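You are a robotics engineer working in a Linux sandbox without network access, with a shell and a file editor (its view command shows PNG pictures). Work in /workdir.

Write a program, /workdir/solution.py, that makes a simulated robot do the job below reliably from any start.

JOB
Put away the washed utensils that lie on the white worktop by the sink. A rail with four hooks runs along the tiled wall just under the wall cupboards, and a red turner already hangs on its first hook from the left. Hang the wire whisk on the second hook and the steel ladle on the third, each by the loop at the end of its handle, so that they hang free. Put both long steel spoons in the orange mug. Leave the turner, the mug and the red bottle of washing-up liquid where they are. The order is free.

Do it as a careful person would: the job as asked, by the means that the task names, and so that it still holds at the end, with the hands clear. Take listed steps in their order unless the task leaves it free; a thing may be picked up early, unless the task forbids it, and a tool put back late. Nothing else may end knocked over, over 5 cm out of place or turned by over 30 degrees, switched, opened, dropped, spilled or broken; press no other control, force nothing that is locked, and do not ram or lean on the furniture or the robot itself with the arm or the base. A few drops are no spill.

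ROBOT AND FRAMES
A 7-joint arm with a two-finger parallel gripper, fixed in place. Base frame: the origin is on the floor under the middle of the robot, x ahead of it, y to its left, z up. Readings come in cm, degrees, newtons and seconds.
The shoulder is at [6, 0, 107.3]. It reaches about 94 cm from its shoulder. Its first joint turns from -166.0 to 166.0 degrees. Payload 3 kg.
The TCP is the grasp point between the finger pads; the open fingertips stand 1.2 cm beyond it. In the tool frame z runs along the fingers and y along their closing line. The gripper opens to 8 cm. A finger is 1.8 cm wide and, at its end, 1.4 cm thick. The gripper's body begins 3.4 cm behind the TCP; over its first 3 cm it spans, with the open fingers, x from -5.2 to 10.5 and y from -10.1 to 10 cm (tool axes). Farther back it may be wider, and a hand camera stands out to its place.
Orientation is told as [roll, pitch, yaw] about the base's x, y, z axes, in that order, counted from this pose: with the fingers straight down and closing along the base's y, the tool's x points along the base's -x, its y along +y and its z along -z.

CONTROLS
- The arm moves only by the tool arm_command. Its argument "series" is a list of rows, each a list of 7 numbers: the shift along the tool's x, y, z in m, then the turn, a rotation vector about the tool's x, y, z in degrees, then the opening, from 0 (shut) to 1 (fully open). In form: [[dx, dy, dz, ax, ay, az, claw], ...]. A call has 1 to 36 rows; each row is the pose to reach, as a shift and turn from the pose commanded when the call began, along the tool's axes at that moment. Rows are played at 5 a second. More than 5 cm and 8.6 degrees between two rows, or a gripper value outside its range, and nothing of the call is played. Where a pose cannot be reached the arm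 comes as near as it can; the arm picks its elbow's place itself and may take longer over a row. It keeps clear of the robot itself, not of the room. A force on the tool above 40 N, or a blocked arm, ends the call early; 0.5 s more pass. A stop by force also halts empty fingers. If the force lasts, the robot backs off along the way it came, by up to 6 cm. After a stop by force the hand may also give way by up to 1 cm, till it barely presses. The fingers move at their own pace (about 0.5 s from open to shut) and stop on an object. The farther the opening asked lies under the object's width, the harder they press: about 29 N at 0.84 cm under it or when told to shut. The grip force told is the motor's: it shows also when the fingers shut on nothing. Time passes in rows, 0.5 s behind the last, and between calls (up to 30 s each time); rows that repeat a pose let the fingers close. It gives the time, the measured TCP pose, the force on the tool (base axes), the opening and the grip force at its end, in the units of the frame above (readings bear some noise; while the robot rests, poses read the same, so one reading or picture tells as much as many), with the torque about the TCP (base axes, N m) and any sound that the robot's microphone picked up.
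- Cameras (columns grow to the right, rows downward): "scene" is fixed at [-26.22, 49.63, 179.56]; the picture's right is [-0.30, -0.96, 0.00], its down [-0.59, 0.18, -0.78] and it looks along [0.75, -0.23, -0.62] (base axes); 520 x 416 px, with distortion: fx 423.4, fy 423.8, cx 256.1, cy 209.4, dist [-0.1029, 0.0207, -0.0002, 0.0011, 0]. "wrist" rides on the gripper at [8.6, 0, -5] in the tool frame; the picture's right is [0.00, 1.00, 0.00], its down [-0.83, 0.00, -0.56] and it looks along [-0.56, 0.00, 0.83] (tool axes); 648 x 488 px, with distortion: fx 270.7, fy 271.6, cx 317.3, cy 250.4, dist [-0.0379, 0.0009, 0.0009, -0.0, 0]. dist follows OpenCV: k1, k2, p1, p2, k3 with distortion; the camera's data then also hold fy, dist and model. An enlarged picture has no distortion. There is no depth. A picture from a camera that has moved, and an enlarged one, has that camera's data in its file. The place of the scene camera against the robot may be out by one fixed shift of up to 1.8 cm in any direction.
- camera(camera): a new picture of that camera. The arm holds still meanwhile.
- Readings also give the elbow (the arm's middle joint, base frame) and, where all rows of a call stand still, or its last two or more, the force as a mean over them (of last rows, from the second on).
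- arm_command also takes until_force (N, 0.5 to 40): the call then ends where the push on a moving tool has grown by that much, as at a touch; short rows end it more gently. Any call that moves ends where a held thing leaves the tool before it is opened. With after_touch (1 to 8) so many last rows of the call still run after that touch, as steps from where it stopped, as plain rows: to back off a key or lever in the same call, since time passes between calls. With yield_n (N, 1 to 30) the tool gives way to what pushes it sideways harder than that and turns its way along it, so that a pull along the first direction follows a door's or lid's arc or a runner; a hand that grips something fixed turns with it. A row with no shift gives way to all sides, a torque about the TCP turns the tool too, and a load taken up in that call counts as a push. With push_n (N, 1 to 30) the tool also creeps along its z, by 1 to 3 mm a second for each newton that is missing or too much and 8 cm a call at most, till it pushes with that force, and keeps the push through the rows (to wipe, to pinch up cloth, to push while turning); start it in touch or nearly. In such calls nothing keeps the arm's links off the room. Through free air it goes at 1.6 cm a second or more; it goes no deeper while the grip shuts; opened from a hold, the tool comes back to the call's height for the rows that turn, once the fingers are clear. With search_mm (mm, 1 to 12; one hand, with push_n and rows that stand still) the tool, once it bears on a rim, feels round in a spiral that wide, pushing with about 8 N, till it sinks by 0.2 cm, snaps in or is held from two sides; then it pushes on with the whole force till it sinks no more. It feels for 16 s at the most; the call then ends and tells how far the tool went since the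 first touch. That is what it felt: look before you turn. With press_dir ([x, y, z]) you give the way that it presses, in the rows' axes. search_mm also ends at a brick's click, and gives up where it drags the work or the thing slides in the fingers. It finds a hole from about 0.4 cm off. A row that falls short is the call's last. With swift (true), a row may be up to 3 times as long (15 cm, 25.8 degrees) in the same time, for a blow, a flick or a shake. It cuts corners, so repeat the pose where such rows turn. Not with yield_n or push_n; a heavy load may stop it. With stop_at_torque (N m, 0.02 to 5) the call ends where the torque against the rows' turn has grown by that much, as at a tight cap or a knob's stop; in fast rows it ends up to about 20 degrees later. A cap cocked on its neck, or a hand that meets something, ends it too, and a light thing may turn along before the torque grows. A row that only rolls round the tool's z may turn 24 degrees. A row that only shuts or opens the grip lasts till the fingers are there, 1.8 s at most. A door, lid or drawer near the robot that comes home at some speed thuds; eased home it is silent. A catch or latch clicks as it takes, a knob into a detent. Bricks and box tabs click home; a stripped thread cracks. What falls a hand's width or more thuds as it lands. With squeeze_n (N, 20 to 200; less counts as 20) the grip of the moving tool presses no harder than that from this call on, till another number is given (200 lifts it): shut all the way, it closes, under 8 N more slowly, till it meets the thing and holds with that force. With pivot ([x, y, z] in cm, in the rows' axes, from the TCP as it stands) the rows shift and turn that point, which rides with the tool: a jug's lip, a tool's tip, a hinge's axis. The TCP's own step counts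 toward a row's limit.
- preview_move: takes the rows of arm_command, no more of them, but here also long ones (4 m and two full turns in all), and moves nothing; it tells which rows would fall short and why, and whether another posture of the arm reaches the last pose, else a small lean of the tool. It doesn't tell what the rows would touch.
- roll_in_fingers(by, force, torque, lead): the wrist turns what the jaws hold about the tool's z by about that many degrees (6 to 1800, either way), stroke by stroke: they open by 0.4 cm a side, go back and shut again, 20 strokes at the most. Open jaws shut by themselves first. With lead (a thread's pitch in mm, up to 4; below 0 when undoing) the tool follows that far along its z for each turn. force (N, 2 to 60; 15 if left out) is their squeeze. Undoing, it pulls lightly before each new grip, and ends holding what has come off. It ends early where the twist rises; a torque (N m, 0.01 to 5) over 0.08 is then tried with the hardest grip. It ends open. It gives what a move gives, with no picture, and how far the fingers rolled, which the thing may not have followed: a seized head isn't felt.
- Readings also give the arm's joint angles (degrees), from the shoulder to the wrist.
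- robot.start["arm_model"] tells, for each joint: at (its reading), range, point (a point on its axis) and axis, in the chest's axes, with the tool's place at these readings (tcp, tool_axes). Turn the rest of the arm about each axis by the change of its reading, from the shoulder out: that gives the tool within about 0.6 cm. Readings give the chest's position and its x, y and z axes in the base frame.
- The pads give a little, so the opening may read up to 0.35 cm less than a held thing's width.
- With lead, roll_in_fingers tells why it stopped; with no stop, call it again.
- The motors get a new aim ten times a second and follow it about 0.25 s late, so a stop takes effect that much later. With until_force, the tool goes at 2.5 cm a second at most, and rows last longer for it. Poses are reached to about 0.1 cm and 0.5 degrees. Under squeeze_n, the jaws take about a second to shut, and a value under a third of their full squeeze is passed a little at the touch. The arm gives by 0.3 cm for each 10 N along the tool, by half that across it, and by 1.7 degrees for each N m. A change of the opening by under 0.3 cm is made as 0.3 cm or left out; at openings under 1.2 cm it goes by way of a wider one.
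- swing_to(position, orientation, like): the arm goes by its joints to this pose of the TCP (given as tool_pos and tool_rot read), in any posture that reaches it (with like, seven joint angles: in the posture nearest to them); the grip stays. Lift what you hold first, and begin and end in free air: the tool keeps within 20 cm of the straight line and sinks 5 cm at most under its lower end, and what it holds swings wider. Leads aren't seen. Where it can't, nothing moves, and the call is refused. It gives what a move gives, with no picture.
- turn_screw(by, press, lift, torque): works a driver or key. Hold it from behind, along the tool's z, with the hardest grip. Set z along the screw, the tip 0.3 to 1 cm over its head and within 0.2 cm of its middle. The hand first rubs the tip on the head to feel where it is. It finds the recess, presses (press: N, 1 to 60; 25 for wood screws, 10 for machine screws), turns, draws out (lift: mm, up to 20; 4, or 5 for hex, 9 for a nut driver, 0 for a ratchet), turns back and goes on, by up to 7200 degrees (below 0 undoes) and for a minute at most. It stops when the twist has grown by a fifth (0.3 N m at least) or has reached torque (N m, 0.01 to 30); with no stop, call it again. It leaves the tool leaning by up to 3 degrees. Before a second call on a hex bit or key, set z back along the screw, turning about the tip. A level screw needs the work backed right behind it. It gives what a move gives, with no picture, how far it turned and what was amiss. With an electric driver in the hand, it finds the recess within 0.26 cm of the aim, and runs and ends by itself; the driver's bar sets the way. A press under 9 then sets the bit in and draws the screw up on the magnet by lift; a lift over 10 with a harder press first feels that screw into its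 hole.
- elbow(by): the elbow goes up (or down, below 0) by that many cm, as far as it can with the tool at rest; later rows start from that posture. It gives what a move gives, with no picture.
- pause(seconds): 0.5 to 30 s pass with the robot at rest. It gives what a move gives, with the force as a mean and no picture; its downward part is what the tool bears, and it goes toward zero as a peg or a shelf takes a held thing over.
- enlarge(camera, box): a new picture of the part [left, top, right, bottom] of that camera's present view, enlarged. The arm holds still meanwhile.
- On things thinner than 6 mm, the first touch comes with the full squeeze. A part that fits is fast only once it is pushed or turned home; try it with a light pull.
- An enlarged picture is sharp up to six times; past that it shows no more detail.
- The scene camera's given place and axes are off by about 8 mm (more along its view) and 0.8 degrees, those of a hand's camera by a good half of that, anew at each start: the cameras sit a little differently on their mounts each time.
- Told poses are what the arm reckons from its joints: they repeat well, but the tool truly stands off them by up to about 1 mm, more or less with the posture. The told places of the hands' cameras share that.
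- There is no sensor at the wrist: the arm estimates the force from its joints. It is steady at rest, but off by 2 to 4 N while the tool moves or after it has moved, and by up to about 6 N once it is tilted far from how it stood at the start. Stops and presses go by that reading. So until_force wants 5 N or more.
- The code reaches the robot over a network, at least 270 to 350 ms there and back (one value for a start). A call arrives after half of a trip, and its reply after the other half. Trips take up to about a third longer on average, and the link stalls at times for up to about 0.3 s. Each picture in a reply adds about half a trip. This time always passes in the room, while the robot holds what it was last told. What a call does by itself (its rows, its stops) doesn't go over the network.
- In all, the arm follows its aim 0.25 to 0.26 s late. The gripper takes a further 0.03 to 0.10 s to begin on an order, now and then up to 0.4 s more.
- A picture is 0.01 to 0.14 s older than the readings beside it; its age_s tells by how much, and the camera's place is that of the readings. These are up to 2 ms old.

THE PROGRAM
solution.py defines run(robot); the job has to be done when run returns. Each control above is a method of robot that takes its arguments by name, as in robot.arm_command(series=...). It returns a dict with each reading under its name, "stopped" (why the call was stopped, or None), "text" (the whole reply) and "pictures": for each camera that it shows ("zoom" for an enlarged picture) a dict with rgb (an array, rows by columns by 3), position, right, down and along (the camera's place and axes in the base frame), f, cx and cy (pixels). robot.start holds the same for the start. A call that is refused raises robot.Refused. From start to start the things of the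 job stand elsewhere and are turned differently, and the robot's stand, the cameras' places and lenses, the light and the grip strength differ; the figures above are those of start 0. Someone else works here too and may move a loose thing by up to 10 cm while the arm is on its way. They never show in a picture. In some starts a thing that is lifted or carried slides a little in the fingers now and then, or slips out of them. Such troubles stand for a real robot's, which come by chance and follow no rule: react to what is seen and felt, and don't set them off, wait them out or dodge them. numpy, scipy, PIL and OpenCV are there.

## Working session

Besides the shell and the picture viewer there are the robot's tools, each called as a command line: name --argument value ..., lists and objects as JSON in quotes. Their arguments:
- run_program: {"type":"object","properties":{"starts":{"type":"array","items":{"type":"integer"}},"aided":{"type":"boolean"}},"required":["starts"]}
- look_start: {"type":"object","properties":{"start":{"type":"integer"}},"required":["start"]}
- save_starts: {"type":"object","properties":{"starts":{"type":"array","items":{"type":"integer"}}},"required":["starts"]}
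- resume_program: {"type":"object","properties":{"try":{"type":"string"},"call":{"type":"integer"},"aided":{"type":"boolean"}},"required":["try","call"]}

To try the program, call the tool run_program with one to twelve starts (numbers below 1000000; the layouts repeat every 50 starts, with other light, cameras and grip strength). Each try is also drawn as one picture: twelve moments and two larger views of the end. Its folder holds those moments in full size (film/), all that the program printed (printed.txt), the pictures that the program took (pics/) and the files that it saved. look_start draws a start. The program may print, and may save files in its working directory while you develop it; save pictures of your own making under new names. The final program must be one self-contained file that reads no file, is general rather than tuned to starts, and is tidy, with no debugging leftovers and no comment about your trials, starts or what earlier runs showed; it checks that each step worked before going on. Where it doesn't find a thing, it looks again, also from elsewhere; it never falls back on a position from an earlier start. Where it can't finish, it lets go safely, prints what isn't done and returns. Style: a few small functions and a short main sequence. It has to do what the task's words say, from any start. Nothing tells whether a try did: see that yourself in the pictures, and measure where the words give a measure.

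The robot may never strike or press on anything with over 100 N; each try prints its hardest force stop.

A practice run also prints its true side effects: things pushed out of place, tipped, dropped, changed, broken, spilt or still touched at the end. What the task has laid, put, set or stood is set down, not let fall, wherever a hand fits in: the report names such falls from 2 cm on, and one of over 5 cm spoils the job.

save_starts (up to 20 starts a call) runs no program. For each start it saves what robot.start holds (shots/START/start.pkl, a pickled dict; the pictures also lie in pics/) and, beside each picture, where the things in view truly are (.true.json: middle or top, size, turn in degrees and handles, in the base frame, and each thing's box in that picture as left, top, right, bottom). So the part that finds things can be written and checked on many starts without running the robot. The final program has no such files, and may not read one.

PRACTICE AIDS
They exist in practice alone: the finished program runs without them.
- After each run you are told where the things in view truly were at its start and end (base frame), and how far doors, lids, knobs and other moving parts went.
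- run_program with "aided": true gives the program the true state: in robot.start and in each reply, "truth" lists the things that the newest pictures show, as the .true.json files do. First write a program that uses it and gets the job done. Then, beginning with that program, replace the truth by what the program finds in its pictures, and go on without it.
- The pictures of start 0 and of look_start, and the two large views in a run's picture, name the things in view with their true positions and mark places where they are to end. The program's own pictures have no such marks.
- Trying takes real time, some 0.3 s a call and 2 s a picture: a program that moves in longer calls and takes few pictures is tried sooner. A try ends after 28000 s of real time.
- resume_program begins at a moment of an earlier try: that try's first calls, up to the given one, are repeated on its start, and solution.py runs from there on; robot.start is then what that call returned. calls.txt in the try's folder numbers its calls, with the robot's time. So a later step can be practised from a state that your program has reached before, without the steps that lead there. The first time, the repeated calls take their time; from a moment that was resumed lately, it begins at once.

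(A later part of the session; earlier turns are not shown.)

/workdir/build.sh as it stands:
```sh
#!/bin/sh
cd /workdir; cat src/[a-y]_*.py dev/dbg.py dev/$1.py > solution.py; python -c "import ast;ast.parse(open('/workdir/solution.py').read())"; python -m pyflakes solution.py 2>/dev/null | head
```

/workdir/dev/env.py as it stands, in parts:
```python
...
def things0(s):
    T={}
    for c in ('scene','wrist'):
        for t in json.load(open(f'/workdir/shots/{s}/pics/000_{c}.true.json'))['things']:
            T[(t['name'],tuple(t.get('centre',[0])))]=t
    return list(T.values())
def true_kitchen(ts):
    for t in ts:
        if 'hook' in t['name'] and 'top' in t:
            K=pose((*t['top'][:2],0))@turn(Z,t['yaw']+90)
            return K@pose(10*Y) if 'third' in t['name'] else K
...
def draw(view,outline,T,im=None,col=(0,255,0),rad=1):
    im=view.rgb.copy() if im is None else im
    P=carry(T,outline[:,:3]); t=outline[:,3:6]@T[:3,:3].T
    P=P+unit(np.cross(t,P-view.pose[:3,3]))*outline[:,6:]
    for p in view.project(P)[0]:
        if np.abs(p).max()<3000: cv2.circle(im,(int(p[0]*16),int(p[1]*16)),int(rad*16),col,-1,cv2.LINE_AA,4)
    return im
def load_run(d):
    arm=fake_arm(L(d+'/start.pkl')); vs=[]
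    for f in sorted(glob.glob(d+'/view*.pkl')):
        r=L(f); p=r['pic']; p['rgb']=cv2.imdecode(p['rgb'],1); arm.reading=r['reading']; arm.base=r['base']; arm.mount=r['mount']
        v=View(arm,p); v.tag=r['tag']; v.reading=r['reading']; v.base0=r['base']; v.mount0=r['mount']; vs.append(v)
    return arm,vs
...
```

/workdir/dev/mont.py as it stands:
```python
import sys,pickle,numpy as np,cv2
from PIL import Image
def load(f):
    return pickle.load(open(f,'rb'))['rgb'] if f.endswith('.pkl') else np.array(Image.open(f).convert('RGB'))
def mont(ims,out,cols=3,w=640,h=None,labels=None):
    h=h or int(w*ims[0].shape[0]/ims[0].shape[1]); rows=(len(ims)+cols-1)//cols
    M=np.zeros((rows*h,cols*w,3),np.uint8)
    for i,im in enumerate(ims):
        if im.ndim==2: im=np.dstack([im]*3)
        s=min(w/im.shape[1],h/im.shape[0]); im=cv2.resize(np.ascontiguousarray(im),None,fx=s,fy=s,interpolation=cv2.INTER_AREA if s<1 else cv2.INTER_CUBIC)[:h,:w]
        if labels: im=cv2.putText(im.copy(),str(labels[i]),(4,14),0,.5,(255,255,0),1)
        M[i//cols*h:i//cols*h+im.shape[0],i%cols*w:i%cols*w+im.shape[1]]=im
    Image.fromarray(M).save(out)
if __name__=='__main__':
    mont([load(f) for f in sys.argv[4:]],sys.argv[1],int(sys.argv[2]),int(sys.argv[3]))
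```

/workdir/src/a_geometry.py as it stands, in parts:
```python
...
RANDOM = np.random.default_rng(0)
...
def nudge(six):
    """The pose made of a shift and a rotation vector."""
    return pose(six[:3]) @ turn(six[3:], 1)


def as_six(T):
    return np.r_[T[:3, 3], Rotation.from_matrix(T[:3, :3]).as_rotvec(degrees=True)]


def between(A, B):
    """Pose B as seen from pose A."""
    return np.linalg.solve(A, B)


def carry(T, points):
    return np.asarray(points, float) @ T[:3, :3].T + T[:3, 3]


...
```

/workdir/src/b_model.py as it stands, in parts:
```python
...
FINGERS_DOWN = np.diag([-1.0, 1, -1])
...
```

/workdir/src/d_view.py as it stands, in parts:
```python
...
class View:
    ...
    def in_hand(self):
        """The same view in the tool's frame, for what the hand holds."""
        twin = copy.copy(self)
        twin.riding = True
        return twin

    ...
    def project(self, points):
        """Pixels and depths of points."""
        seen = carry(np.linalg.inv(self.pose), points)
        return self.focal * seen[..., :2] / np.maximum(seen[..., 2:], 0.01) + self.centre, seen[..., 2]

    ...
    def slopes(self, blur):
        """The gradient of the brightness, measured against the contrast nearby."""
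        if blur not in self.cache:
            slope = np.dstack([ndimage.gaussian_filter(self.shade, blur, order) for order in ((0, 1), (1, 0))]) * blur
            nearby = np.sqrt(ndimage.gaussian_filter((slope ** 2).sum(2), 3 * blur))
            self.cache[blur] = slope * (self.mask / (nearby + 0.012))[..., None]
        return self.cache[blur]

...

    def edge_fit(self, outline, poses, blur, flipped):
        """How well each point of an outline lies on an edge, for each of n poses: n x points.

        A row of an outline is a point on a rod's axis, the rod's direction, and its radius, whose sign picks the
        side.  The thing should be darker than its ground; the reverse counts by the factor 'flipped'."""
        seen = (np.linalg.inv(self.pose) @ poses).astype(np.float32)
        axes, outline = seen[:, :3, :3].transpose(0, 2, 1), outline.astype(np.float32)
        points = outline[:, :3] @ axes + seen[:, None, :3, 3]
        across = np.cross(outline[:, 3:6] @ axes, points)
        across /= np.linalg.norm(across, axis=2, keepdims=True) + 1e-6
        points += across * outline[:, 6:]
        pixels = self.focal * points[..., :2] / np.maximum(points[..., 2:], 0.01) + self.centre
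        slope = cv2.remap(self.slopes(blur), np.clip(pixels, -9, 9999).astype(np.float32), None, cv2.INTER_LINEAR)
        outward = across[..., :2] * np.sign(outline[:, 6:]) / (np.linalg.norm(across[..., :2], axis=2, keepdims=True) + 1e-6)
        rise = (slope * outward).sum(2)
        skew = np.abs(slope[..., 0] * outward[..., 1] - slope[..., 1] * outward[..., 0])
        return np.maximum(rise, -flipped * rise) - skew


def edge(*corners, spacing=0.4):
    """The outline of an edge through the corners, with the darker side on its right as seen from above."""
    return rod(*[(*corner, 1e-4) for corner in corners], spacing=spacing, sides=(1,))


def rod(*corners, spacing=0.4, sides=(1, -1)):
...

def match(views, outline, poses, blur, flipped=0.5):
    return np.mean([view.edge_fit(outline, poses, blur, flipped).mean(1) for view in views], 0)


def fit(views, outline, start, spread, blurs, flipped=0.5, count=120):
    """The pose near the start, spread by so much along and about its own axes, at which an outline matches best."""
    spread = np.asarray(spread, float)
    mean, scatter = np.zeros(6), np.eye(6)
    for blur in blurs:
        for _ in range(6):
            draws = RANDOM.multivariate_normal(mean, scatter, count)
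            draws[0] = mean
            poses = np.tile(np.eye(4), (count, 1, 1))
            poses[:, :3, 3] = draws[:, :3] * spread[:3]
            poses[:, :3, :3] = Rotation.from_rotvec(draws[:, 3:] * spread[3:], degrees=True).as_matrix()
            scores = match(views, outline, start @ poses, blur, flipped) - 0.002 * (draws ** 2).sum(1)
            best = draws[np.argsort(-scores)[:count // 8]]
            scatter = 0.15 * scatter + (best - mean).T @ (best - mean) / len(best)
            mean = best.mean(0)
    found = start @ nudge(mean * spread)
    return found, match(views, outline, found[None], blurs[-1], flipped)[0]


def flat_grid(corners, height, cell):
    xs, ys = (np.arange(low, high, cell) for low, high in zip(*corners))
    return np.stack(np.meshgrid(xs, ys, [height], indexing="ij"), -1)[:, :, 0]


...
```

```bash
cd /workdir && for s in 0 1 6; do echo == $s; cat runs/009_start$s/log.txt; done
```

```text
== 0
[11/50] mug [-39.65 -69.06 100.2 ] -174.01
[11/50] ladle [-22.67 -23.93  92.6 ] 0.29
[11/50] first spoon [-34.53 -54.7   91.3 ] 18.90
[11/50] second spoon [-38.43 -48.55  91.3 ] -22.95
[11/50] whisk [ -9.59 -13.29  91.98] 4.86
[46/85] close whisk 0.73 [-0.01 -0.11] 4
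[55/96] loop 0.63 [ -9.77 -13.31  91.91] 17.47 [5 6]
[66/109] close whisk 0.61 [ 0.54 -0.  ] 7
[71/114] down [ 0.   -0.08 -0.02  0.11 -0.19  0.05] [0.4 0.1 1.7] None
[72/116] grip 1.97 29.40 [0.7 0.2 1.8]
[75/121] Traceback (most recent call last):
  File "solution.py", line 865, in run
    held,place=pick(arm,name,places[name]); arm.look(); truth_of(name)
               ~~~~^^^^^^^^^^^^^^^^^^^^^^^
  File "solution.py", line 807, in pick
    arm.move(pose(13 * Z) @ tool, step=2)
    ~~~~~~~~^^^^^^^^^^^^^^^^^^^^^^^^^^^^^
  File "solution.py", line 337, in move
    self.arrived(between(self.base, rows[k:k + 36][-1][0]), "until_force" in options)
    ~~~~~~~~~~~~^^^^^^^^^^^^^^^^^^^^^^^^^^^^^^^^^^^^^^^^^^^^^^^^^^^^^^^^^^^^^^^^^^^^^
  File "solution.py", line 322, in arrived
    raise Failed(f"the arm stopped: {self.reading['stopped'] or 'short of its aim'}")
<run_path>.Failed: the arm stopped: stopped in row 3: the held thing left the tool; the commanded pose is now the measured one

[79/126] close ladle 0.62 [ 0.65 -0.23] 8
[84/130] down [-0.04 -0.07 -1.88  2.02 -0.06  0.64] [-0.7  0.   4.4] stopped in row 3: the force on the tool changed by as much as was asked; the commanded pose now lies on the row's line, as far along as the tool got
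[85/133] grip 0.00 22.50 [ 0.  -0.3  9.5]
[89/138] Traceback (most recent call last):
  File "solution.py", line 865, in run
    held,place=pick(arm,name,places[name]); arm.look(); truth_of(name)
               ~~~~^^^^^^^^^^^^^^^^^^^^^^^
  File "solution.py", line 808, in pick
    return see_held(arm, name, held, [look_at_held(arm, name, held)]), place
           ~~~~~~~~^^^^^^^^^^^^^^^^^^^^^^^^^^^^^^^^^^^^^^^^^^^^^^^^^^
  File "solution.py", line 776, in see_held
    raise Failed(f"the {name} has slipped out of the fingers")
<run_path>.Failed: the ladle has slipped out of the fingers

[104/155] close first spoon 0.41 [0.86 1.18] 10
[108/160] down [-0.    0.06 -0.32 -0.21  0.16  0.09] [-1.2  1.2  7.2] None
[110/162] grip 0.00 22.30 [-1.   1.7  7.4]
[114/167] Traceback (most recent call last):
  File "solution.py", line 865, in run
    held,place=pick(arm,name,places[name]); arm.look(); truth_of(name)
               ~~~~^^^^^^^^^^^^^^^^^^^^^^^
  File "solution.py", line 808, in pick
    return see_held(arm, name, held, [look_at_held(arm, name, held)]), place
           ~~~~~~~~^^^^^^^^^^^^^^^^^^^^^^^^^^^^^^^^^^^^^^^^^^^^^^^^^^
  File "solution.py", line 776, in see_held
    raise Failed(f"the {name} has slipped out of the fingers")
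<run_path>.Failed: the first spoon has slipped out of the fingers

[125/181] close second spoon 0.38 [ 1.23 -0.66] 12
[125/181] Traceback (most recent call last):
  File "solution.py", line 865, in run
    held,place=pick(arm,name,places[name]); arm.look(); truth_of(name)
               ~~~~^^^^^^^^^^^^^^^^^^^^^^^
  File "solution.py", line 795, in pick
    place = look_closely(arm, name, place)
  File "solution.py", line 748, in look_closely
    raise Failed(f"the {name} is no longer where it was seen")
<run_path>.Failed: the second spoon is no longer where it was seen

== 1
[12/52] mug [-45.98 -63.21 100.2 ] 174.94
[12/52] ladle [-23.06 -24.01  92.6 ] -0.13
[12/52] first spoon [-35.13 -29.47  91.3 ] 82.74
[12/52] second spoon [-50.   -32.51  91.3 ] 82.49
[12/52] whisk [-57.43 -73.4   91.98] -90.89
[37/78] close whisk 0.20 [ 2.31 -0.83] 4
[37/78] Traceback (most recent call last):
  File "solution.py", line 865, in run
    held,place=pick(arm,name,places[name]); arm.look(); truth_of(name)
               ~~~~^^^^^^^^^^^^^^^^^^^^^^^
  File "solution.py", line 792, in pick
    place = find_loop(arm, place)
  File "solution.py", line 760, in find_loop
    place = look_closely(arm, "whisk", place, 1.5)
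  File "solution.py", line 748, in look_closely
    raise Failed(f"the {name} is no longer where it was seen")
<run_path>.Failed: the whisk is no longer where it was seen

[48/90] close ladle 0.58 [-0.13  0.15] 5
[52/95] down [ 0.01  0.02 -0.01  0.37 -0.21  0.07] [-0.3 -0.8  0.5] None
[54/98] grip 1.51 20.30 [ 0.5 -0.5 -0.6]
[56/101] Traceback (most recent call last):
  File "solution.py", line 865, in run
    held,place=pick(arm,name,places[name]); arm.look(); truth_of(name)
               ~~~~^^^^^^^^^^^^^^^^^^^^^^^
  File "solution.py", line 807, in pick
    arm.move(pose(13 * Z) @ tool, step=2)
    ~~~~~~~~^^^^^^^^^^^^^^^^^^^^^^^^^^^^^
  File "solution.py", line 337, in move
    self.arrived(between(self.base, rows[k:k + 36][-1][0]), "until_force" in options)
    ~~~~~~~~~~~~^^^^^^^^^^^^^^^^^^^^^^^^^^^^^^^^^^^^^^^^^^^^^^^^^^^^^^^^^^^^^^^^^^^^^
  File "solution.py", line 322, in arrived
    raise Failed(f"the arm stopped: {self.reading['stopped'] or 'short of its aim'}")
<run_path>.Failed: the arm stopped: stopped in row 1: the held thing left the tool; the commanded pose is now the measured one

[66/113] close first spoon 0.75 [ 0.1  -0.18] 6
[70/117] down [ 0.03  0.    0.01 -0.    0.2  -0.06] [ 0.5  0.5 -1.1] None
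[72/119] grip 0.78 19.40 [ 0.4  0.4 -1.1]
[76/126] held first spoon 1.42 [ 0.29 -0.01  0.52 -0.83 -4.48 -0.28] 0.78 [7]
[76/128]    truth long spoon [-51.39 -43.06  91.2 ] -142.00 1
[76/128]    truth long spoon [-36.27 -39.99 104.2 ] -142.00 1
[90/145] close second spoon 0.65 [-0.   -0.21] 9
[94/149] down [ 0.01  0.02 -0.03  0.1  -0.04  0.3 ] [ 1.5  0.4 -1.1] None
[96/151] grip 0.78 20.50 [ 0.7  0.1 -0.9]
[99/157] held second spoon 0.07 [-0.04  0.01  0.05  5.71  8.5   0.06] 0.78 [10]
[99/159]    truth long spoon [-49.83 -42.9  104.3 ] -127.00 1
[99/159]    truth long spoon [-36.2 -40.2  91.2] -142.00 1
[99/159] Traceback (most recent call last):
  File "solution.py", line 866, in run
    lay_down(arm,name,held,place)
    ~~~~~~~~^^^^^^^^^^^^^^^^^^^^^
  File "solution.py", line 815, in lay_down
    arm.travel(arm.plan([[pose(13 * Z) @ tool, tool]])[1])
               ~~~~~~~~^^^^^^^^^^^^^^^^^^^^^^^^^^^^^^^
  File "solution.py", line 242, in plan
    raise Failed("the arm can't get there")
<run_path>.Failed: the arm can't get there

== 6
[12/54] mug [-50.47 -71.73 100.2 ] 96.13
[12/54] ladle [-22.95 -24.1   92.6 ] -0.28
[12/54] first spoon [-28.16 -32.76  91.3 ] 75.33
[12/54] second spoon [-40.07 -40.15  91.3 ] 27.96
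```

View /workdir/runs/009_start0/film.png

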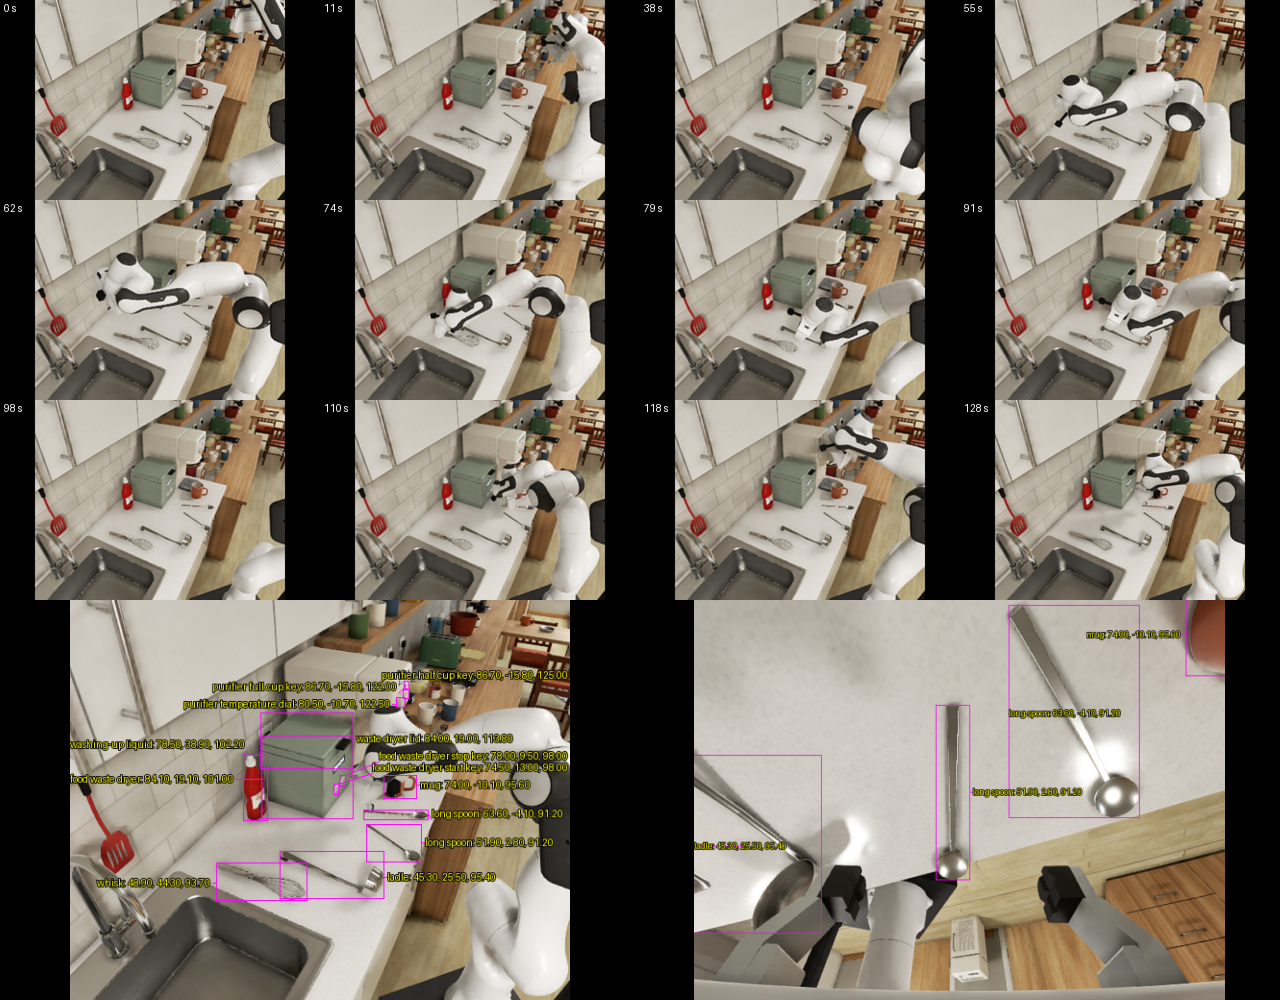

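```bash
cd /workdir/dev && cat > fits.py <<'EOF'
from env import *
def load_fits(d):
    F=[]
    with open(d+'/fits.pkl','rb') as f:
        while True:
            try: F.append(pickle.load(f))
            except EOFError: return F
def overlay(arm,vs,f,i,crop=None):
    arm.base,arm.mount=f['base'],f['mount']; v=vs[i].in_hand() if f['riding'] else vs[i]
    im=draw(v,f['outline'],f['start'],col=(255,0,0),rad=.7); im=draw(v,f['outline'],f['T'],im,rad=.9)
    if crop:
        p=v.project(carry(f['T'],f['outline'][:,:3]))[0]; lo=np.clip(p.min(0)-crop,0,None).astype(int); hi=(p.max(0)+crop).astype(int)
        if (hi>lo+5).all() and lo[0]<im.shape[1]-5 and lo[1]<im.shape[0]-5: im=im[lo[1]:hi[1],lo[0]:hi[0]]
    return im
if __name__=='__main__':
    d=sys.argv[1]; arm,vs=load_run(d); F=load_fits(d)
    if len(sys.argv)==2:
        for k,f in enumerate(F):
            if len(f['ids'])>1 or f['by'] not in('settle','refine_kitchen') or f['ids'][0]>3: print(k,f['by'],f['ids'],'%.2f'%f['score'],as_six(between(f['start'],f['T'])))
    else:
        ims=[];lab=[]
        for a in sys.argv[4:]:
            if a[0]=='v': ims.append(vs[int(a[1:])].rgb); lab.append(a+' '+vs[int(a[1:])].tag); continue
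            k=int(a.rstrip('c')); f=F[k]
            for i in f['ids']: ims.append(overlay(arm,vs,f,i,30*(a[-1]=='c'))); lab.append('%d %s v%d %.2f'%(k,f['by'],i,f['score']))
        mont(ims,'/workdir/v/a.png',int(sys.argv[2]),int(sys.argv[3]),int(int(sys.argv[3])*.753),labels=lab)
EOF
python fits.py ../runs/009_start0; cat ../runs/009_start0/calls.txt | cut -c1-150; python - <<'EOF'
import sys; sys.path.insert(0,'/workdir/dev')
from fits import *
for s in (0,1,6):
    arm,vs=load_run(f'/workdir/runs/009_start{s}'); F=load_fits(f'/workdir/runs/009_start{s}')
    K=true_kitchen(things0(s)); print(s,'mount',as_six(F[-1]['mount']),'base err',None if K is None else as_six(F[-1]['base']@K))
EOF
```

```text
0 calibrate [0] 1.43 [-0.23 -0.34 -0.12  0.   -0.    0.06]
7 calibrate [1, 2, 3] 0.74 [ 0.08 -0.01 -0.07  0.   -0.    0.22]
8 refine_kitchen [1, 2, 3] 0.41 [ 0.03 -0.37  0.    0.    0.    0.72]
54 settle [4] 0.73 [-0.02 -0.16  0.    0.    0.    0.29]
55 find_loop [5, 6] 0.71 [-0.18  0.1  -0.08 16.53 -0.72  0.01]
56 <genexpr> [5, 6] 0.63 [ 0.01 -0.   -0.    0.97 -0.12 -0.25]
57 <genexpr> [5, 6] 0.55 [ 0.01  0.   -0.02 -6.37 -0.04 -0.09]
58 <genexpr> [5, 6] 0.47 [  0.02  -0.01  -0.02 -16.7   -0.04  -0.1 ]
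59 <genexpr> [5, 6] 0.47 [  0.     0.05  -0.01 -15.23  -0.27   0.45]
60 <genexpr> [5, 6] 0.44 [ 0.12  0.   -0.01  8.82  0.07  0.28]
61 settle [7] 0.61 [ 0.54 -0.07  0.    0.    0.    0.15]
62 settle [8] 0.62 [ 0.65 -0.3   0.    0.    0.    0.31]
63 settle [10] 0.41 [1.2  0.5  0.   0.   0.   1.69]
64 settle [12] 0.38 [ 1.39 -0.37  0.    0.    0.    1.24]
1 0.2 s camera
2 4.8 s swing_to
3 5.1 s camera
4 8.0 s swing_to
5 8.4 s camera
6 10.9 s swing_to
7 11.2 s camera
8 37.9 s swing_to
9 40.5 s swing_to
10 43.7 s swing_to
11 46.1 s swing_to
12 46.5 s enlarge
13 47.3 s enlarge
14 54.6 s swing_to
15 55.0 s enlarge
16 61.9 s swing_to
17 66.2 s swing_to
18 66.6 s enlarge
19 68.7 s arm_command
20 70.8 s arm_command
21 72.5 s arm_command
22 74.0 s arm_command
23 75.4 s arm_command
24 76.9 s arm_command
25 79.3 s swing_to
26 79.7 s enlarge
27 81.8 s arm_command
28 83.5 s arm_command
29 85.2 s arm_command
30 86.5 s arm_command
31 88.6 s arm_command
32 89.0 s enlarge
33 90.7 s arm_command
34 95.3 s swing_to
35 98.0 s swing_to
36 100.8 s swing_to
37 103.7 s swing_to
38 104.1 s enlarge
39 106.3 s arm_command
40 108.5 s arm_command
41 110.1 s arm_command
42 111.7 s arm_command
43 113.7 s arm_command
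44 114.0 s enlarge
45 115.7 s arm_command
46 118.4 s swing_to
47 125.4 s swing_to
48 125.8 s enlarge
49 127.4 s arm_command
0 mount [ 0.13  0.36  0.19  0.    0.   -0.28] base err None
1 mount [-0.15 -0.1   0.35 -0.    0.    0.32] base err None
6 mount [-0.04 -0.23  0.39  0.   -0.    0.2 ] base err [-0.08  0.04  0.    0.    0.   -0.14]
```

```bash
cd /workdir/dev && python fits.py ../runs/009_start0 3 520 8 56 61 62 63 64
```

```text
(no output)
```

View /workdir/v/a.png

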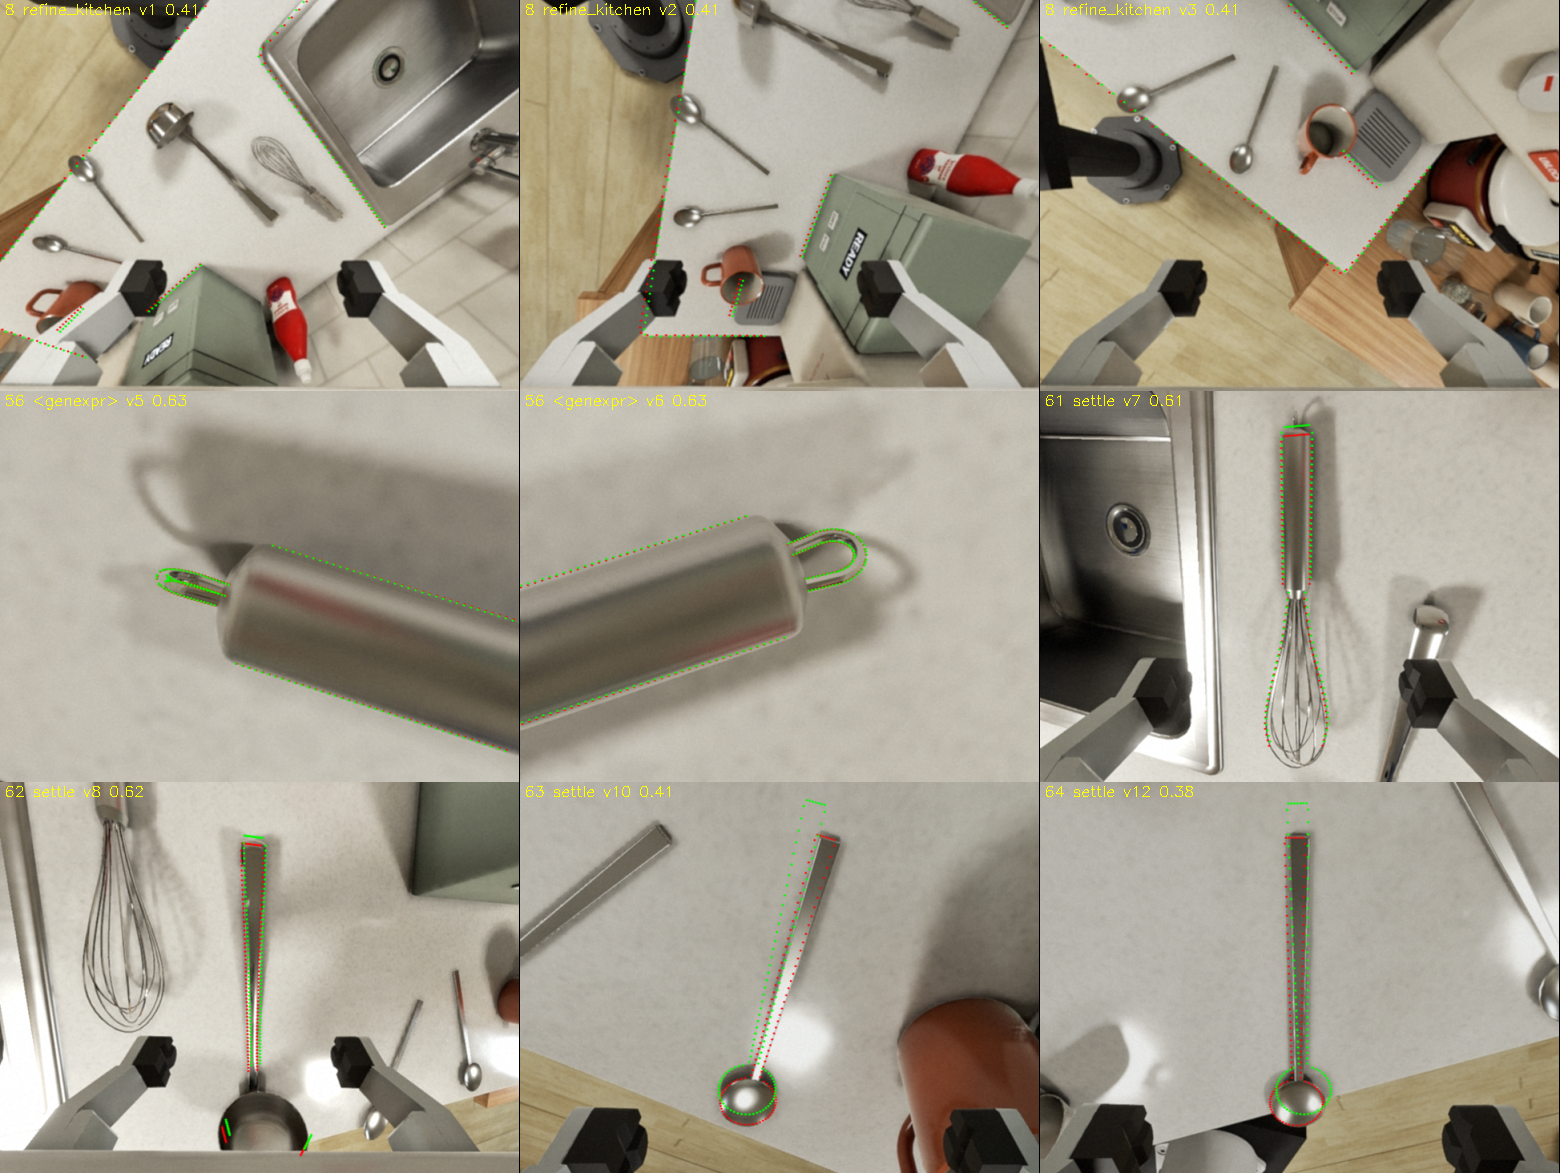

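```bash
cd /workdir/dev && ls ../runs/009_start1/film ../runs/009_start1/pics | head -80 | tr '\n' ' '; python fits.py ../runs/009_start1; python fits.py ../runs/009_start1 4 400 v1 v2 v3 v4 v5 v6 v7 v8 v9 v10 v11
```

```text
../runs/009_start1/film: 00_0s.png 01_6s.png 02_37s.png 03_45s.png 04_52s.png 05_57s.png 06_70s.png 07_76s.png 08_82s.png 09_90s.png 10_102s.png 11_103s.png  ../runs/009_start1/pics: 000_scene.json 000_scene.png 000_wrist.json 000_wrist.png 001_wrist.json 001_wrist.png 005_wrist.json 005_wrist.png 007_wrist.json 007_wrist.png 011_wrist.json 011_wrist.png 014_zoom.json 014_zoom.png 020_zoom.json 020_zoom.png 032_zoom.json 032_zoom.png 040_zoom.json 040_zoom.png 041_wrist.json 041_wrist.png 050_zoom.json 050_zoom.png 057_zoom.json 057_zoom.png 058_wrist.json 058_wrist.png 0 calibrate [0] 1.45 [ 0.24  0.26 -0.33 -0.    0.   -0.17]
7 calibrate [1, 2, 3] 0.86 [-0.06 -0.16 -0.02 -0.   -0.   -0.16]
8 refine_kitchen [1, 2, 3] 0.39 [0.34 0.15 0.   0.   0.   0.15]
54 settle [4] 0.14 [ 0.84  1.39  0.    0.   -0.    4.88]
55 settle [5] 0.58 [-0.12  0.45  0.    0.    0.   -1.37]
56 settle [6] 0.75 [-0.16 -0.26  0.    0.    0.    0.67]
57 see_held [7] 1.42 [ 0.29 -0.01  0.52 -0.83 -4.48 -0.28]
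58 settle [9] 0.65 [-0.2  -0.24  0.    0.    0.    1.07]
59 see_held [10] 0.07 [-0.04  0.01  0.05  5.71  8.5   0.06]
```

View /workdir/v/a.png

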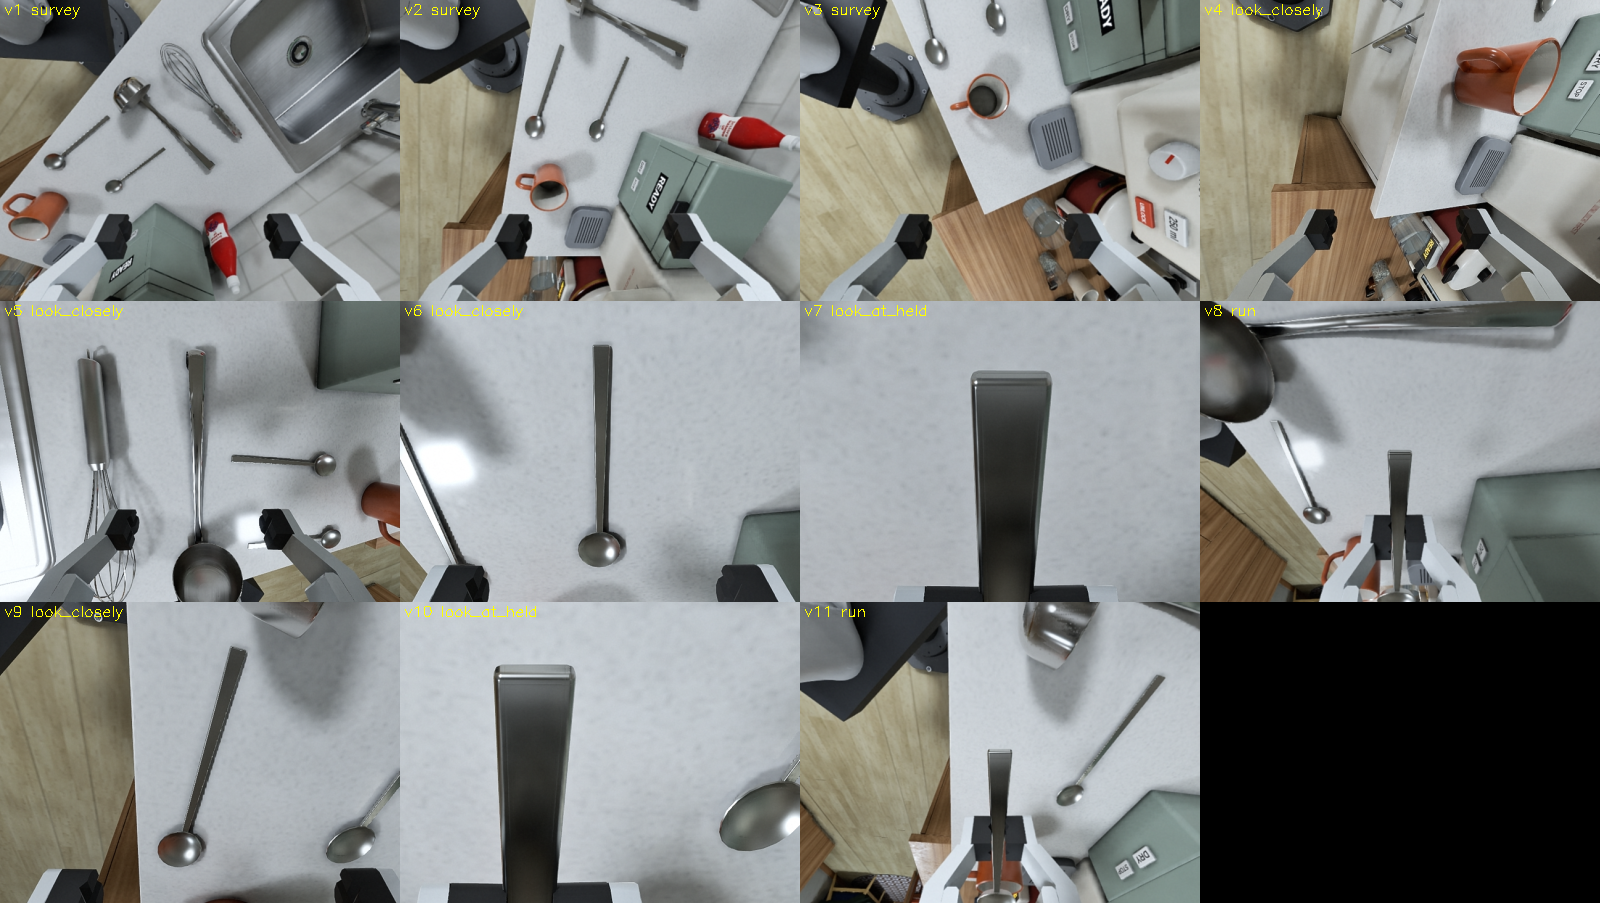

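```bash
cd /workdir && sed -n 14,26p runs/009_start1/calls.txt; cat > dev/ex7.py <<'EOF'
def run(robot):
    r=robot.start
    R=Rotation.from_euler("xyz", r["tool_rot"], degrees=True).as_matrix() @ FINGERS_DOWN
    up=R.T@Z/100
    def show(r):
        t=[t for t in r.get('truth',[]) if t['name'] in('ladle','whisk')]
        print(r['tool_pos'],r['gripper_width'],r['grip_force'],r['ft_force'],r['wrist_torque'],r['stopped'],[(x['name'],x['centre'],x['yaw'],x.get('tilt')) for x in t])
    for k in range(9):
        r=robot.arm_command(series=[[*(up*(0.5 if k<4 else 1.5)),0,0,0,0]]); show(robot.camera(camera='wrist')); 
        if r['stopped']: print(r['stopped'])
    print(r['text'])
EOF
./build.sh ex7
```

```text
14 45.0 s swing_to
15 47.5 s swing_to
16 47.9 s enlarge
17 50.0 s arm_command
18 52.1 s arm_command
19 53.7 s arm_command
20 55.2 s arm_command
21 56.0 s arm_command
22 57.5 s arm_command
23 64.2 s swing_to
24 65.9 s swing_to
25 66.2 s enlarge
26 68.4 s arm_command
```

resume_program --try "009_start1" --call 19 --aided true

```text
start 1: the program crashed; ended at 55 s after 2 calls; force stops 0; side effects: ladle is still touched; picture: runs/010_start1/film.png
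truly, at the start (base frame, cm): long spoon middle [34.2, 15.7, 91.2], turned -142.0 degrees; mug middle [50.8, 3.8, 95.6], turned -140.0 degrees; whisk middle [23.3, 47.4, 93.7], turned -135.0 degrees; ladle middle [31.1, 39.6, 95.4], turned -135.0 degrees; long spoon middle [42.6, 28.4, 91.2], turned -143.0 degrees
truly, at the end (base frame, cm): long spoon middle [34.2, 15.7, 91.2], turned -142.0 degrees; whisk middle [23.3, 47.5, 93.7], turned -135.0 degrees; ladle middle [30.9, 39.7, 95.7], turned -135.0 degrees; long spoon middle [42.6, 28.4, 91.2], turned -143.0 degrees; food waste dryer start key middle [60.4, 27.1, 98.0], slid to -0.0 (shut 0.0, open 0.2); washing-up liquid middle [64.3, 53.0, 102.2], turned -45.0 degrees; food waste dryer stop key middle [63.9, 23.6, 98.0], slid to -0.0 (shut 0.0, open 0.2); food waste dryer middle [70.0, 33.2, 101.0], turned -45.0 degrees; waste dryer lid middle [69.8, 33.1, 113.8], turned to -0.0 degrees (shut 0.0, open 95.0)
truly, parts that move: purifier temperature dial turns from 0 (shut) to 120 (open) degrees: -0 at the start, -0 to -0 on the way, -0 at the end; purifier half cup key slides from 0 (shut) to 2 (open) mm: -0 at the start, -0 to -0 on the way, -0 at the end; purifier full cup key slides from 0 (shut) to 2 (open) mm: -0 at the start, -0 to -0 on the way, -0 at the end; waste dryer lid turns from 0 (shut) to 95 (open) degrees: -0 at the start, -0 to -0 on the way, -0 at the end; hot water unlock key slides from 0 (shut) to 2 (open) mm: -0 at the start, -0 to -0 on the way, -0 at the end; food waste dryer start key slides from 0 (shut) to 2 (open) mm: -0 at the start, -0 to -0 on the way, -0 at the end; food waste dryer stop key slides from 0 (shut) to 2 (open) mm: -0 at the start, -0 to -0 on the way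, -0 at the end
Traceback (most recent call last):
  File "solution.py", line 867, in run
    r=robot.arm_command(series=[[*(up*(0.5 if k<4 else 1.5)),0,0,0,0]]); show(robot.camera(camera='wrist'));
                                                                         ~~~~^^^^^^^^^^^^^^^^^^^^^^^^^^^^^^
  File "solution.py", line 865, in show
    print(r['tool_pos'],r['gripper_width'],r['grip_force'],r['ft_force'],r['wrist_torque'],r['stopped'],[(x['name'],x['centre'],x['yaw'],x.get('tilt')) for x in t])
          ~^^^^^^^^^^^^
KeyError: 'tool_pos'
```

```bash
cd /workdir && cat > dev/ex7.py <<'EOF'
def run(robot):
    r=robot.start
    R=Rotation.from_euler("xyz", r["tool_rot"], degrees=True).as_matrix() @ FINGERS_DOWN
    up=R.T@Z/100
    def show(r,c):
        t=[t for t in c.get('truth',[]) if t['name'] in('ladle',)]
        print(r['tool_pos'],r['gripper_width'],r['grip_force'],r['ft_force'],r['wrist_torque'],r['stopped'],[(x['centre'],x['yaw'],x.get('tilt')) for x in t])
    for k in range(9):
        r=robot.arm_command(series=[[*(up*(0.5 if k<4 else 1.5)),0,0,0,0]]); show(r,robot.camera(camera='wrist')); 
    print(r['text'],list(r))
EOF
./build.sh ex7
```

```text
(no output)
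```

resume_program --try "009_start1" --call 19 --aided true

```text
start 1: the program ran to its end; ended at 68 s after 18 calls; force stops 0; side effects: none; picture: runs/011_start1/film.png
truly, at the start (base frame, cm): long spoon middle [34.2, 15.7, 91.2], turned -142.0 degrees; mug middle [50.8, 3.8, 95.6], turned -140.0 degrees; whisk middle [23.3, 47.4, 93.7], turned -135.0 degrees; ladle middle [31.1, 39.6, 95.4], turned -135.0 degrees; long spoon middle [42.6, 28.4, 91.2], turned -143.0 degrees
truly, at the end (base frame, cm): long spoon middle [34.2, 15.7, 91.2], turned -142.0 degrees; mug middle [50.8, 3.8, 95.6], turned -140.0 degrees; whisk middle [23.3, 47.5, 93.7], turned -135.0 degrees; ladle middle [33.2, 37.8, 95.0], turned -136.0 degrees; long spoon middle [42.6, 28.4, 91.2], turned -143.0 degrees; food waste dryer start key middle [60.4, 27.1, 98.0], slid to -0.0 (shut 0.0, open 0.2); washing-up liquid middle [64.3, 53.0, 102.2], turned -45.0 degrees; food waste dryer stop key middle [63.9, 23.6, 98.0], slid to -0.0 (shut 0.0, open 0.2); food waste dryer middle [70.0, 33.2, 101.0], turned -45.0 degrees; waste dryer lid middle [69.8, 33.1, 113.8], turned to -0.0 degrees (shut 0.0, open 95.0)
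truly, parts that move: food waste dryer start key slides from 0 (shut) to 2 (open) mm: -0 at the start, -0 to -0 on the way, -0 at the end; food waste dryer stop key slides from 0 (shut) to 2 (open) mm: -0 at the start, -0 to -0 on the way, -0 at the end; waste dryer lid turns from 0 (shut) to 95 (open) degrees: -0 at the start, -0 to -0 on the way, -0 at the end
[34.24, 43.22, 93.72] 1.51 20.3 [-0.3, -1.8, -2.8] [0.06, -0.19, -0.07] None [([30.9, 39.7, 95.7], -135.0, 2)]
[34.25, 43.21, 94.16] 1.51 20.0 [-0.6, -0.9, -2.6] [0.09, -0.27, -0.18] None [([30.9, 39.6, 96.0], -135.0, 3)]
[34.29, 43.24, 94.69] 1.46 20.0 [0.0, -1.2, -0.8] [0.0, 0.06, 0.0] None [([33.2, 37.8, 95.0], -136.0, 32)]
[34.3, 43.21, 94.78] 0.0 13.7 [0.1, -1.1, -0.7] [0.1, -0.05, -0.08] stopped in row 1: the held thing left the tool; the commanded pose is now the measured one [([33.2, 37.8, 95.0], -136.0, 32)]
[34.32, 43.2, 96.28] 0.0 14.1 [-0.3, -2.2, -1.8] [0.37, 0.01, -0.1] None [([33.2, 37.8, 95.0], -136.0, 32)]
[34.27, 43.18, 97.77] 0.0 14.7 [0.8, -0.4, -2.6] [0.01, -0.12, -0.07] None [([33.2, 37.8, 95.0], -136.0, 32)]
[34.28, 43.17, 99.28] 0.0 13.7 [0.2, -1.9, -3.1] [0.16, -0.12, -0.07] None [([33.2, 37.8, 95.0], -136.0, 32)]
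[34.28, 43.18, 100.76] 0.0 14.0 [0.4, -0.9, -0.9] [0.06, 0.03, 0.03] None [([33.2, 37.8, 95.0], -136.0, 32)]
[34.24, 43.19, 102.26] 0.0 13.5 [-1.0, -1.4, -1.2] [0.09, -0.25, 0.02] None [([33.2, 37.8, 95.0], -136.0, 32)]
time_s: 67.5
tool_pos: [34.24, 43.19, 102.26]
tool_rot: [16.6, 26.7, -130.7]
ft_force: [-1.0, -1.4, -1.2]
wrist_torque: [0.09, -0.25, 0.02]
gripper_width: 0.0
grip_force: 13.5
joint angles: [56.6, -8.6, 2.4, 142.5, -44.2, 30.0, -130.5]
elbow: [7.59, 3.01, 139.8]
joints allow a turn about the tool's z of: [250.0, -80.0]
chest position: [0.0, -0.01, 107.29]
chest axes: [[1.0, 0.0, 0.0], [0.0, 1.0, 0.0], [0.0, 0.0, 1.0]] ['stopped', 'text', 'time_s', 'tool_pos', 'tool_rot', 'ft_force', 'wrist_torque', 'gripper_width', 'grip_force', 'joint angles', 'elbow', "joints allow a turn about the tool's z of", 'chest position', 'chest axes', 'truth', 'pictures']
```

```bash
cd /workdir && d=$(ls -d runs/* | tail -1); python dev/mont.py v/a.png 5 320 $d/pics/*wrist.png
```

```text
(no output)
```

View /workdir/v/a.png

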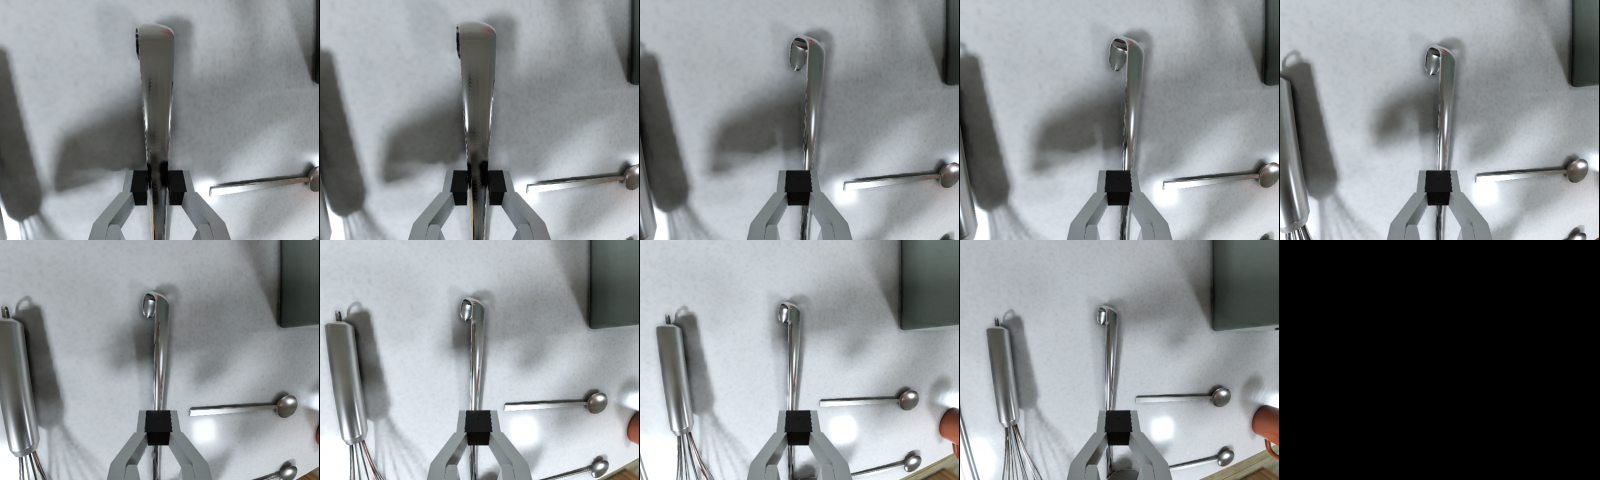

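```bash
cd /workdir && cp src/d_view.py dev/d_view_old.txt && python - <<'EOF'
s=open('src/d_view.py').read()
s=s.replace('''    def edge_fit(self, outline, poses, blur, flipped):
        """How well each point of an outline lies on an edge, for each of n poses: n x points.
''','''    def edge_fit(self, outline, poses, blur, flipped, slack):
        """How well each point of an outline lies on an edge, give or take so many blurs, for each of n poses: n x points.
''')
old=s[s.index("        slope = cv2.remap(self.slopes(blur), np.clip(pixels"):s.index("def edge(*corners")]
new='''        outward = across[..., :2] * np.sign(outline[:, 6:]) / (np.linalg.norm(across[..., :2], axis=2, keepdims=True) + 1e-6)
        pixels, best = np.clip(pixels, -999, 9999).astype(np.float32), -9
        for k in np.linspace(-slack, slack, int(slack * 1.2) * 2 // 2 * 1 + 1 if False else 2 * int(np.ceil(slack / 2)) + 1).tolist():
            slope = cv2.remap(self.slopes(blur), pixels + k * blur * outward, None, cv2.INTER_LINEAR)
            rise = slope[..., 0] * outward[..., 0] + slope[..., 1] * outward[..., 1]
            skew = np.abs(slope[..., 0] * outward[..., 1] - slope[..., 1] * outward[..., 0])
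            best = np.maximum(best, (np.maximum(rise, -flipped * rise) - skew) * (1 - (k / (slack + 2)) ** 2))
        return best


'''
new=new.replace("int(slack * 1.2) * 2 // 2 * 1 + 1 if False else ","")
s=s.replace(old,new)
s=s.replace('''def match(views, outline, poses, blur, flipped=0.5):
    return np.mean([view.edge_fit(outline, poses, blur, flipped).mean(1) for view in views], 0)''','''def match(views, outline, poses, blur, flipped=0.5, slack=0):
    return np.mean([view.edge_fit(outline, poses, blur, flipped, slack).mean(1) for view in views], 0)''')
old=s[s.index("def fit(views"):s.index("def flat_grid")]
new='''def fit(views, outline, start, spread, blurs, flipped=0.5, count=120):
    """The pose near the start, spread by so much along and about its own axes, at which an outline matches best."""
    spread = np.asarray(spread, float)
    blur = blurs[-1]
    mean, scatter = np.zeros(6), np.eye(6)
    for slack in [2 * b / blur for b in blurs[:-1]] + [0]:
        for _ in range(6):
            draws = RANDOM.multivariate_normal(mean, scatter, count)
            draws[0] = mean
            poses = np.tile(np.eye(4), (count, 1, 1))
            poses[:, :3, 3] = draws[:, :3] * spread[:3]
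            poses[:, :3, :3] = Rotation.from_rotvec(draws[:, 3:] * spread[3:], degrees=True).as_matrix()
            scores = match(views, outline, start @ poses, blur, flipped, slack) - 0.002 * (draws ** 2).sum(1)
            best = draws[np.argsort(-scores)[:count // 8]]
            scatter = 0.15 * scatter + (best - mean).T @ (best - mean) / len(best)
            mean = best.mean(0)
        scatter = 4 * scatter + 0.002 * np.eye(6)
    found = start @ nudge(mean * spread)
    return found, match(views, outline, found[None], blur, flipped)[0]


'''
s=s.replace(old,new)
open('src/d_view.py','w').write(s)
EOF
cd dev; cat > t_fit.py <<'EOF'
from fits import *
def cases():
    for s,ks in ((0,(54,61,62,63,64)),(1,(55,56,58,57,59))):
        d=f'/workdir/runs/009_start{s}'; arm,vs=load_run(d); F=load_fits(d)
        for k in ks:
            f=F[k]; arm.base,arm.mount=f['base'],f['mount']
            yield s,k,arm,vs,[vs[i].in_hand() if f['riding'] else vs[i] for i in f['ids']],f
if __name__=='__main__':
  ims=[];lab=[]
  for s,k,arm,vs,V,f in cases():
    spread,blurs=f['a']; t=time.time()
    R=[fit(V,f['outline'],f['start']@nudge(RANDOM.normal(size=6)*spread*.6*(j>0)),spread,blurs,**f['k']) for j in range(12)]
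    T,sc=max(R,key=lambda r:r[1]); print(s,k,blurs,'%.2f s'%((time.time()-t)/12),np.array([r[1] for r in R]),as_six(between(f['start'],T)))
    f['T']=T; ims.append(overlay(arm,vs,f,f['ids'][0])); lab.append(f'{s} {k} {sc:.2f}')
  mont(ims,'/workdir/v/a.png',4,400,labels=lab)
EOF
python t_fit.py
```

```text
0 54 [8, 4, 2, 1.1] 0.09 s [0.84 0.84 0.84 0.84 0.84 0.84 0.84 0.84 0.84 0.84 0.84 0.84] [-0.27 -0.11  0.    0.    0.    0.09]
0 61 [8, 4, 2, 1.1] 0.09 s [0.73 0.73 0.73 0.73 0.73 0.73 0.73 0.73 0.73 0.73 0.73 0.73] [ 0.2  -0.08  0.    0.    0.    0.12]
0 62 [8, 4, 2, 1.1] 0.11 s [0.48 0.48 0.48 0.48 0.48 0.48 0.48 0.48 0.48 0.48 0.48 0.48] [ 0.27 -0.08  0.    0.    0.   -0.78]
0 63 [8, 4, 2, 1.1] 0.09 s [0.66 0.66 0.64 0.64 0.66 0.66 0.66 0.66 0.66 0.64 0.66 0.66] [-0.27 -0.1   0.    0.    0.   -0.82]
0 64 [8, 4, 2, 1.1] 0.09 s [0.65 0.53 0.59 0.56 0.53 0.59 0.54 0.63 0.66 0.4  0.54 0.66] [-0.02 -0.29  0.    0.    0.   -0.06]
1 55 [8, 4, 2, 1.1] 0.11 s [0.62 0.6  0.65 0.61 0.57 0.5  0.55 0.69 0.58 0.46 0.56 0.65] [ 0.12 -0.04  0.    0.    0.   -0.43]
1 56 [8, 4, 2, 1.1] 0.08 s [0.85 0.89 0.89 0.88 0.88 0.89 0.76 0.89 0.89 0.89 0.84 0.81] [-0.44  0.11  0.    0.    0.   -0.55]
1 58 [8, 4, 2, 1.1] 0.09 s [0.87 0.76 0.76 0.69 0.69 0.51 0.74 0.47 0.88 0.83 0.7  0.82] [-0.53 -0.02  0.    0.    0.   -0.13]
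1 57 (16, 8, 4, 2) 0.10 s [1.14 1.15 1.21 1.31 1.39 1.51 1.17 1.09 1.51 1.15 1.53 1.26] [ 0.22 -0.03  0.41  0.27 -0.23 -0.56]
1 59 (16, 8, 4, 2) 0.10 s [0.08 0.35 0.04 0.06 0.04 0.09 0.07 0.06 0.26 0.35 0.08 0.06] [-0.37  0.17 -0.67 18.76 26.42  2.57]
```

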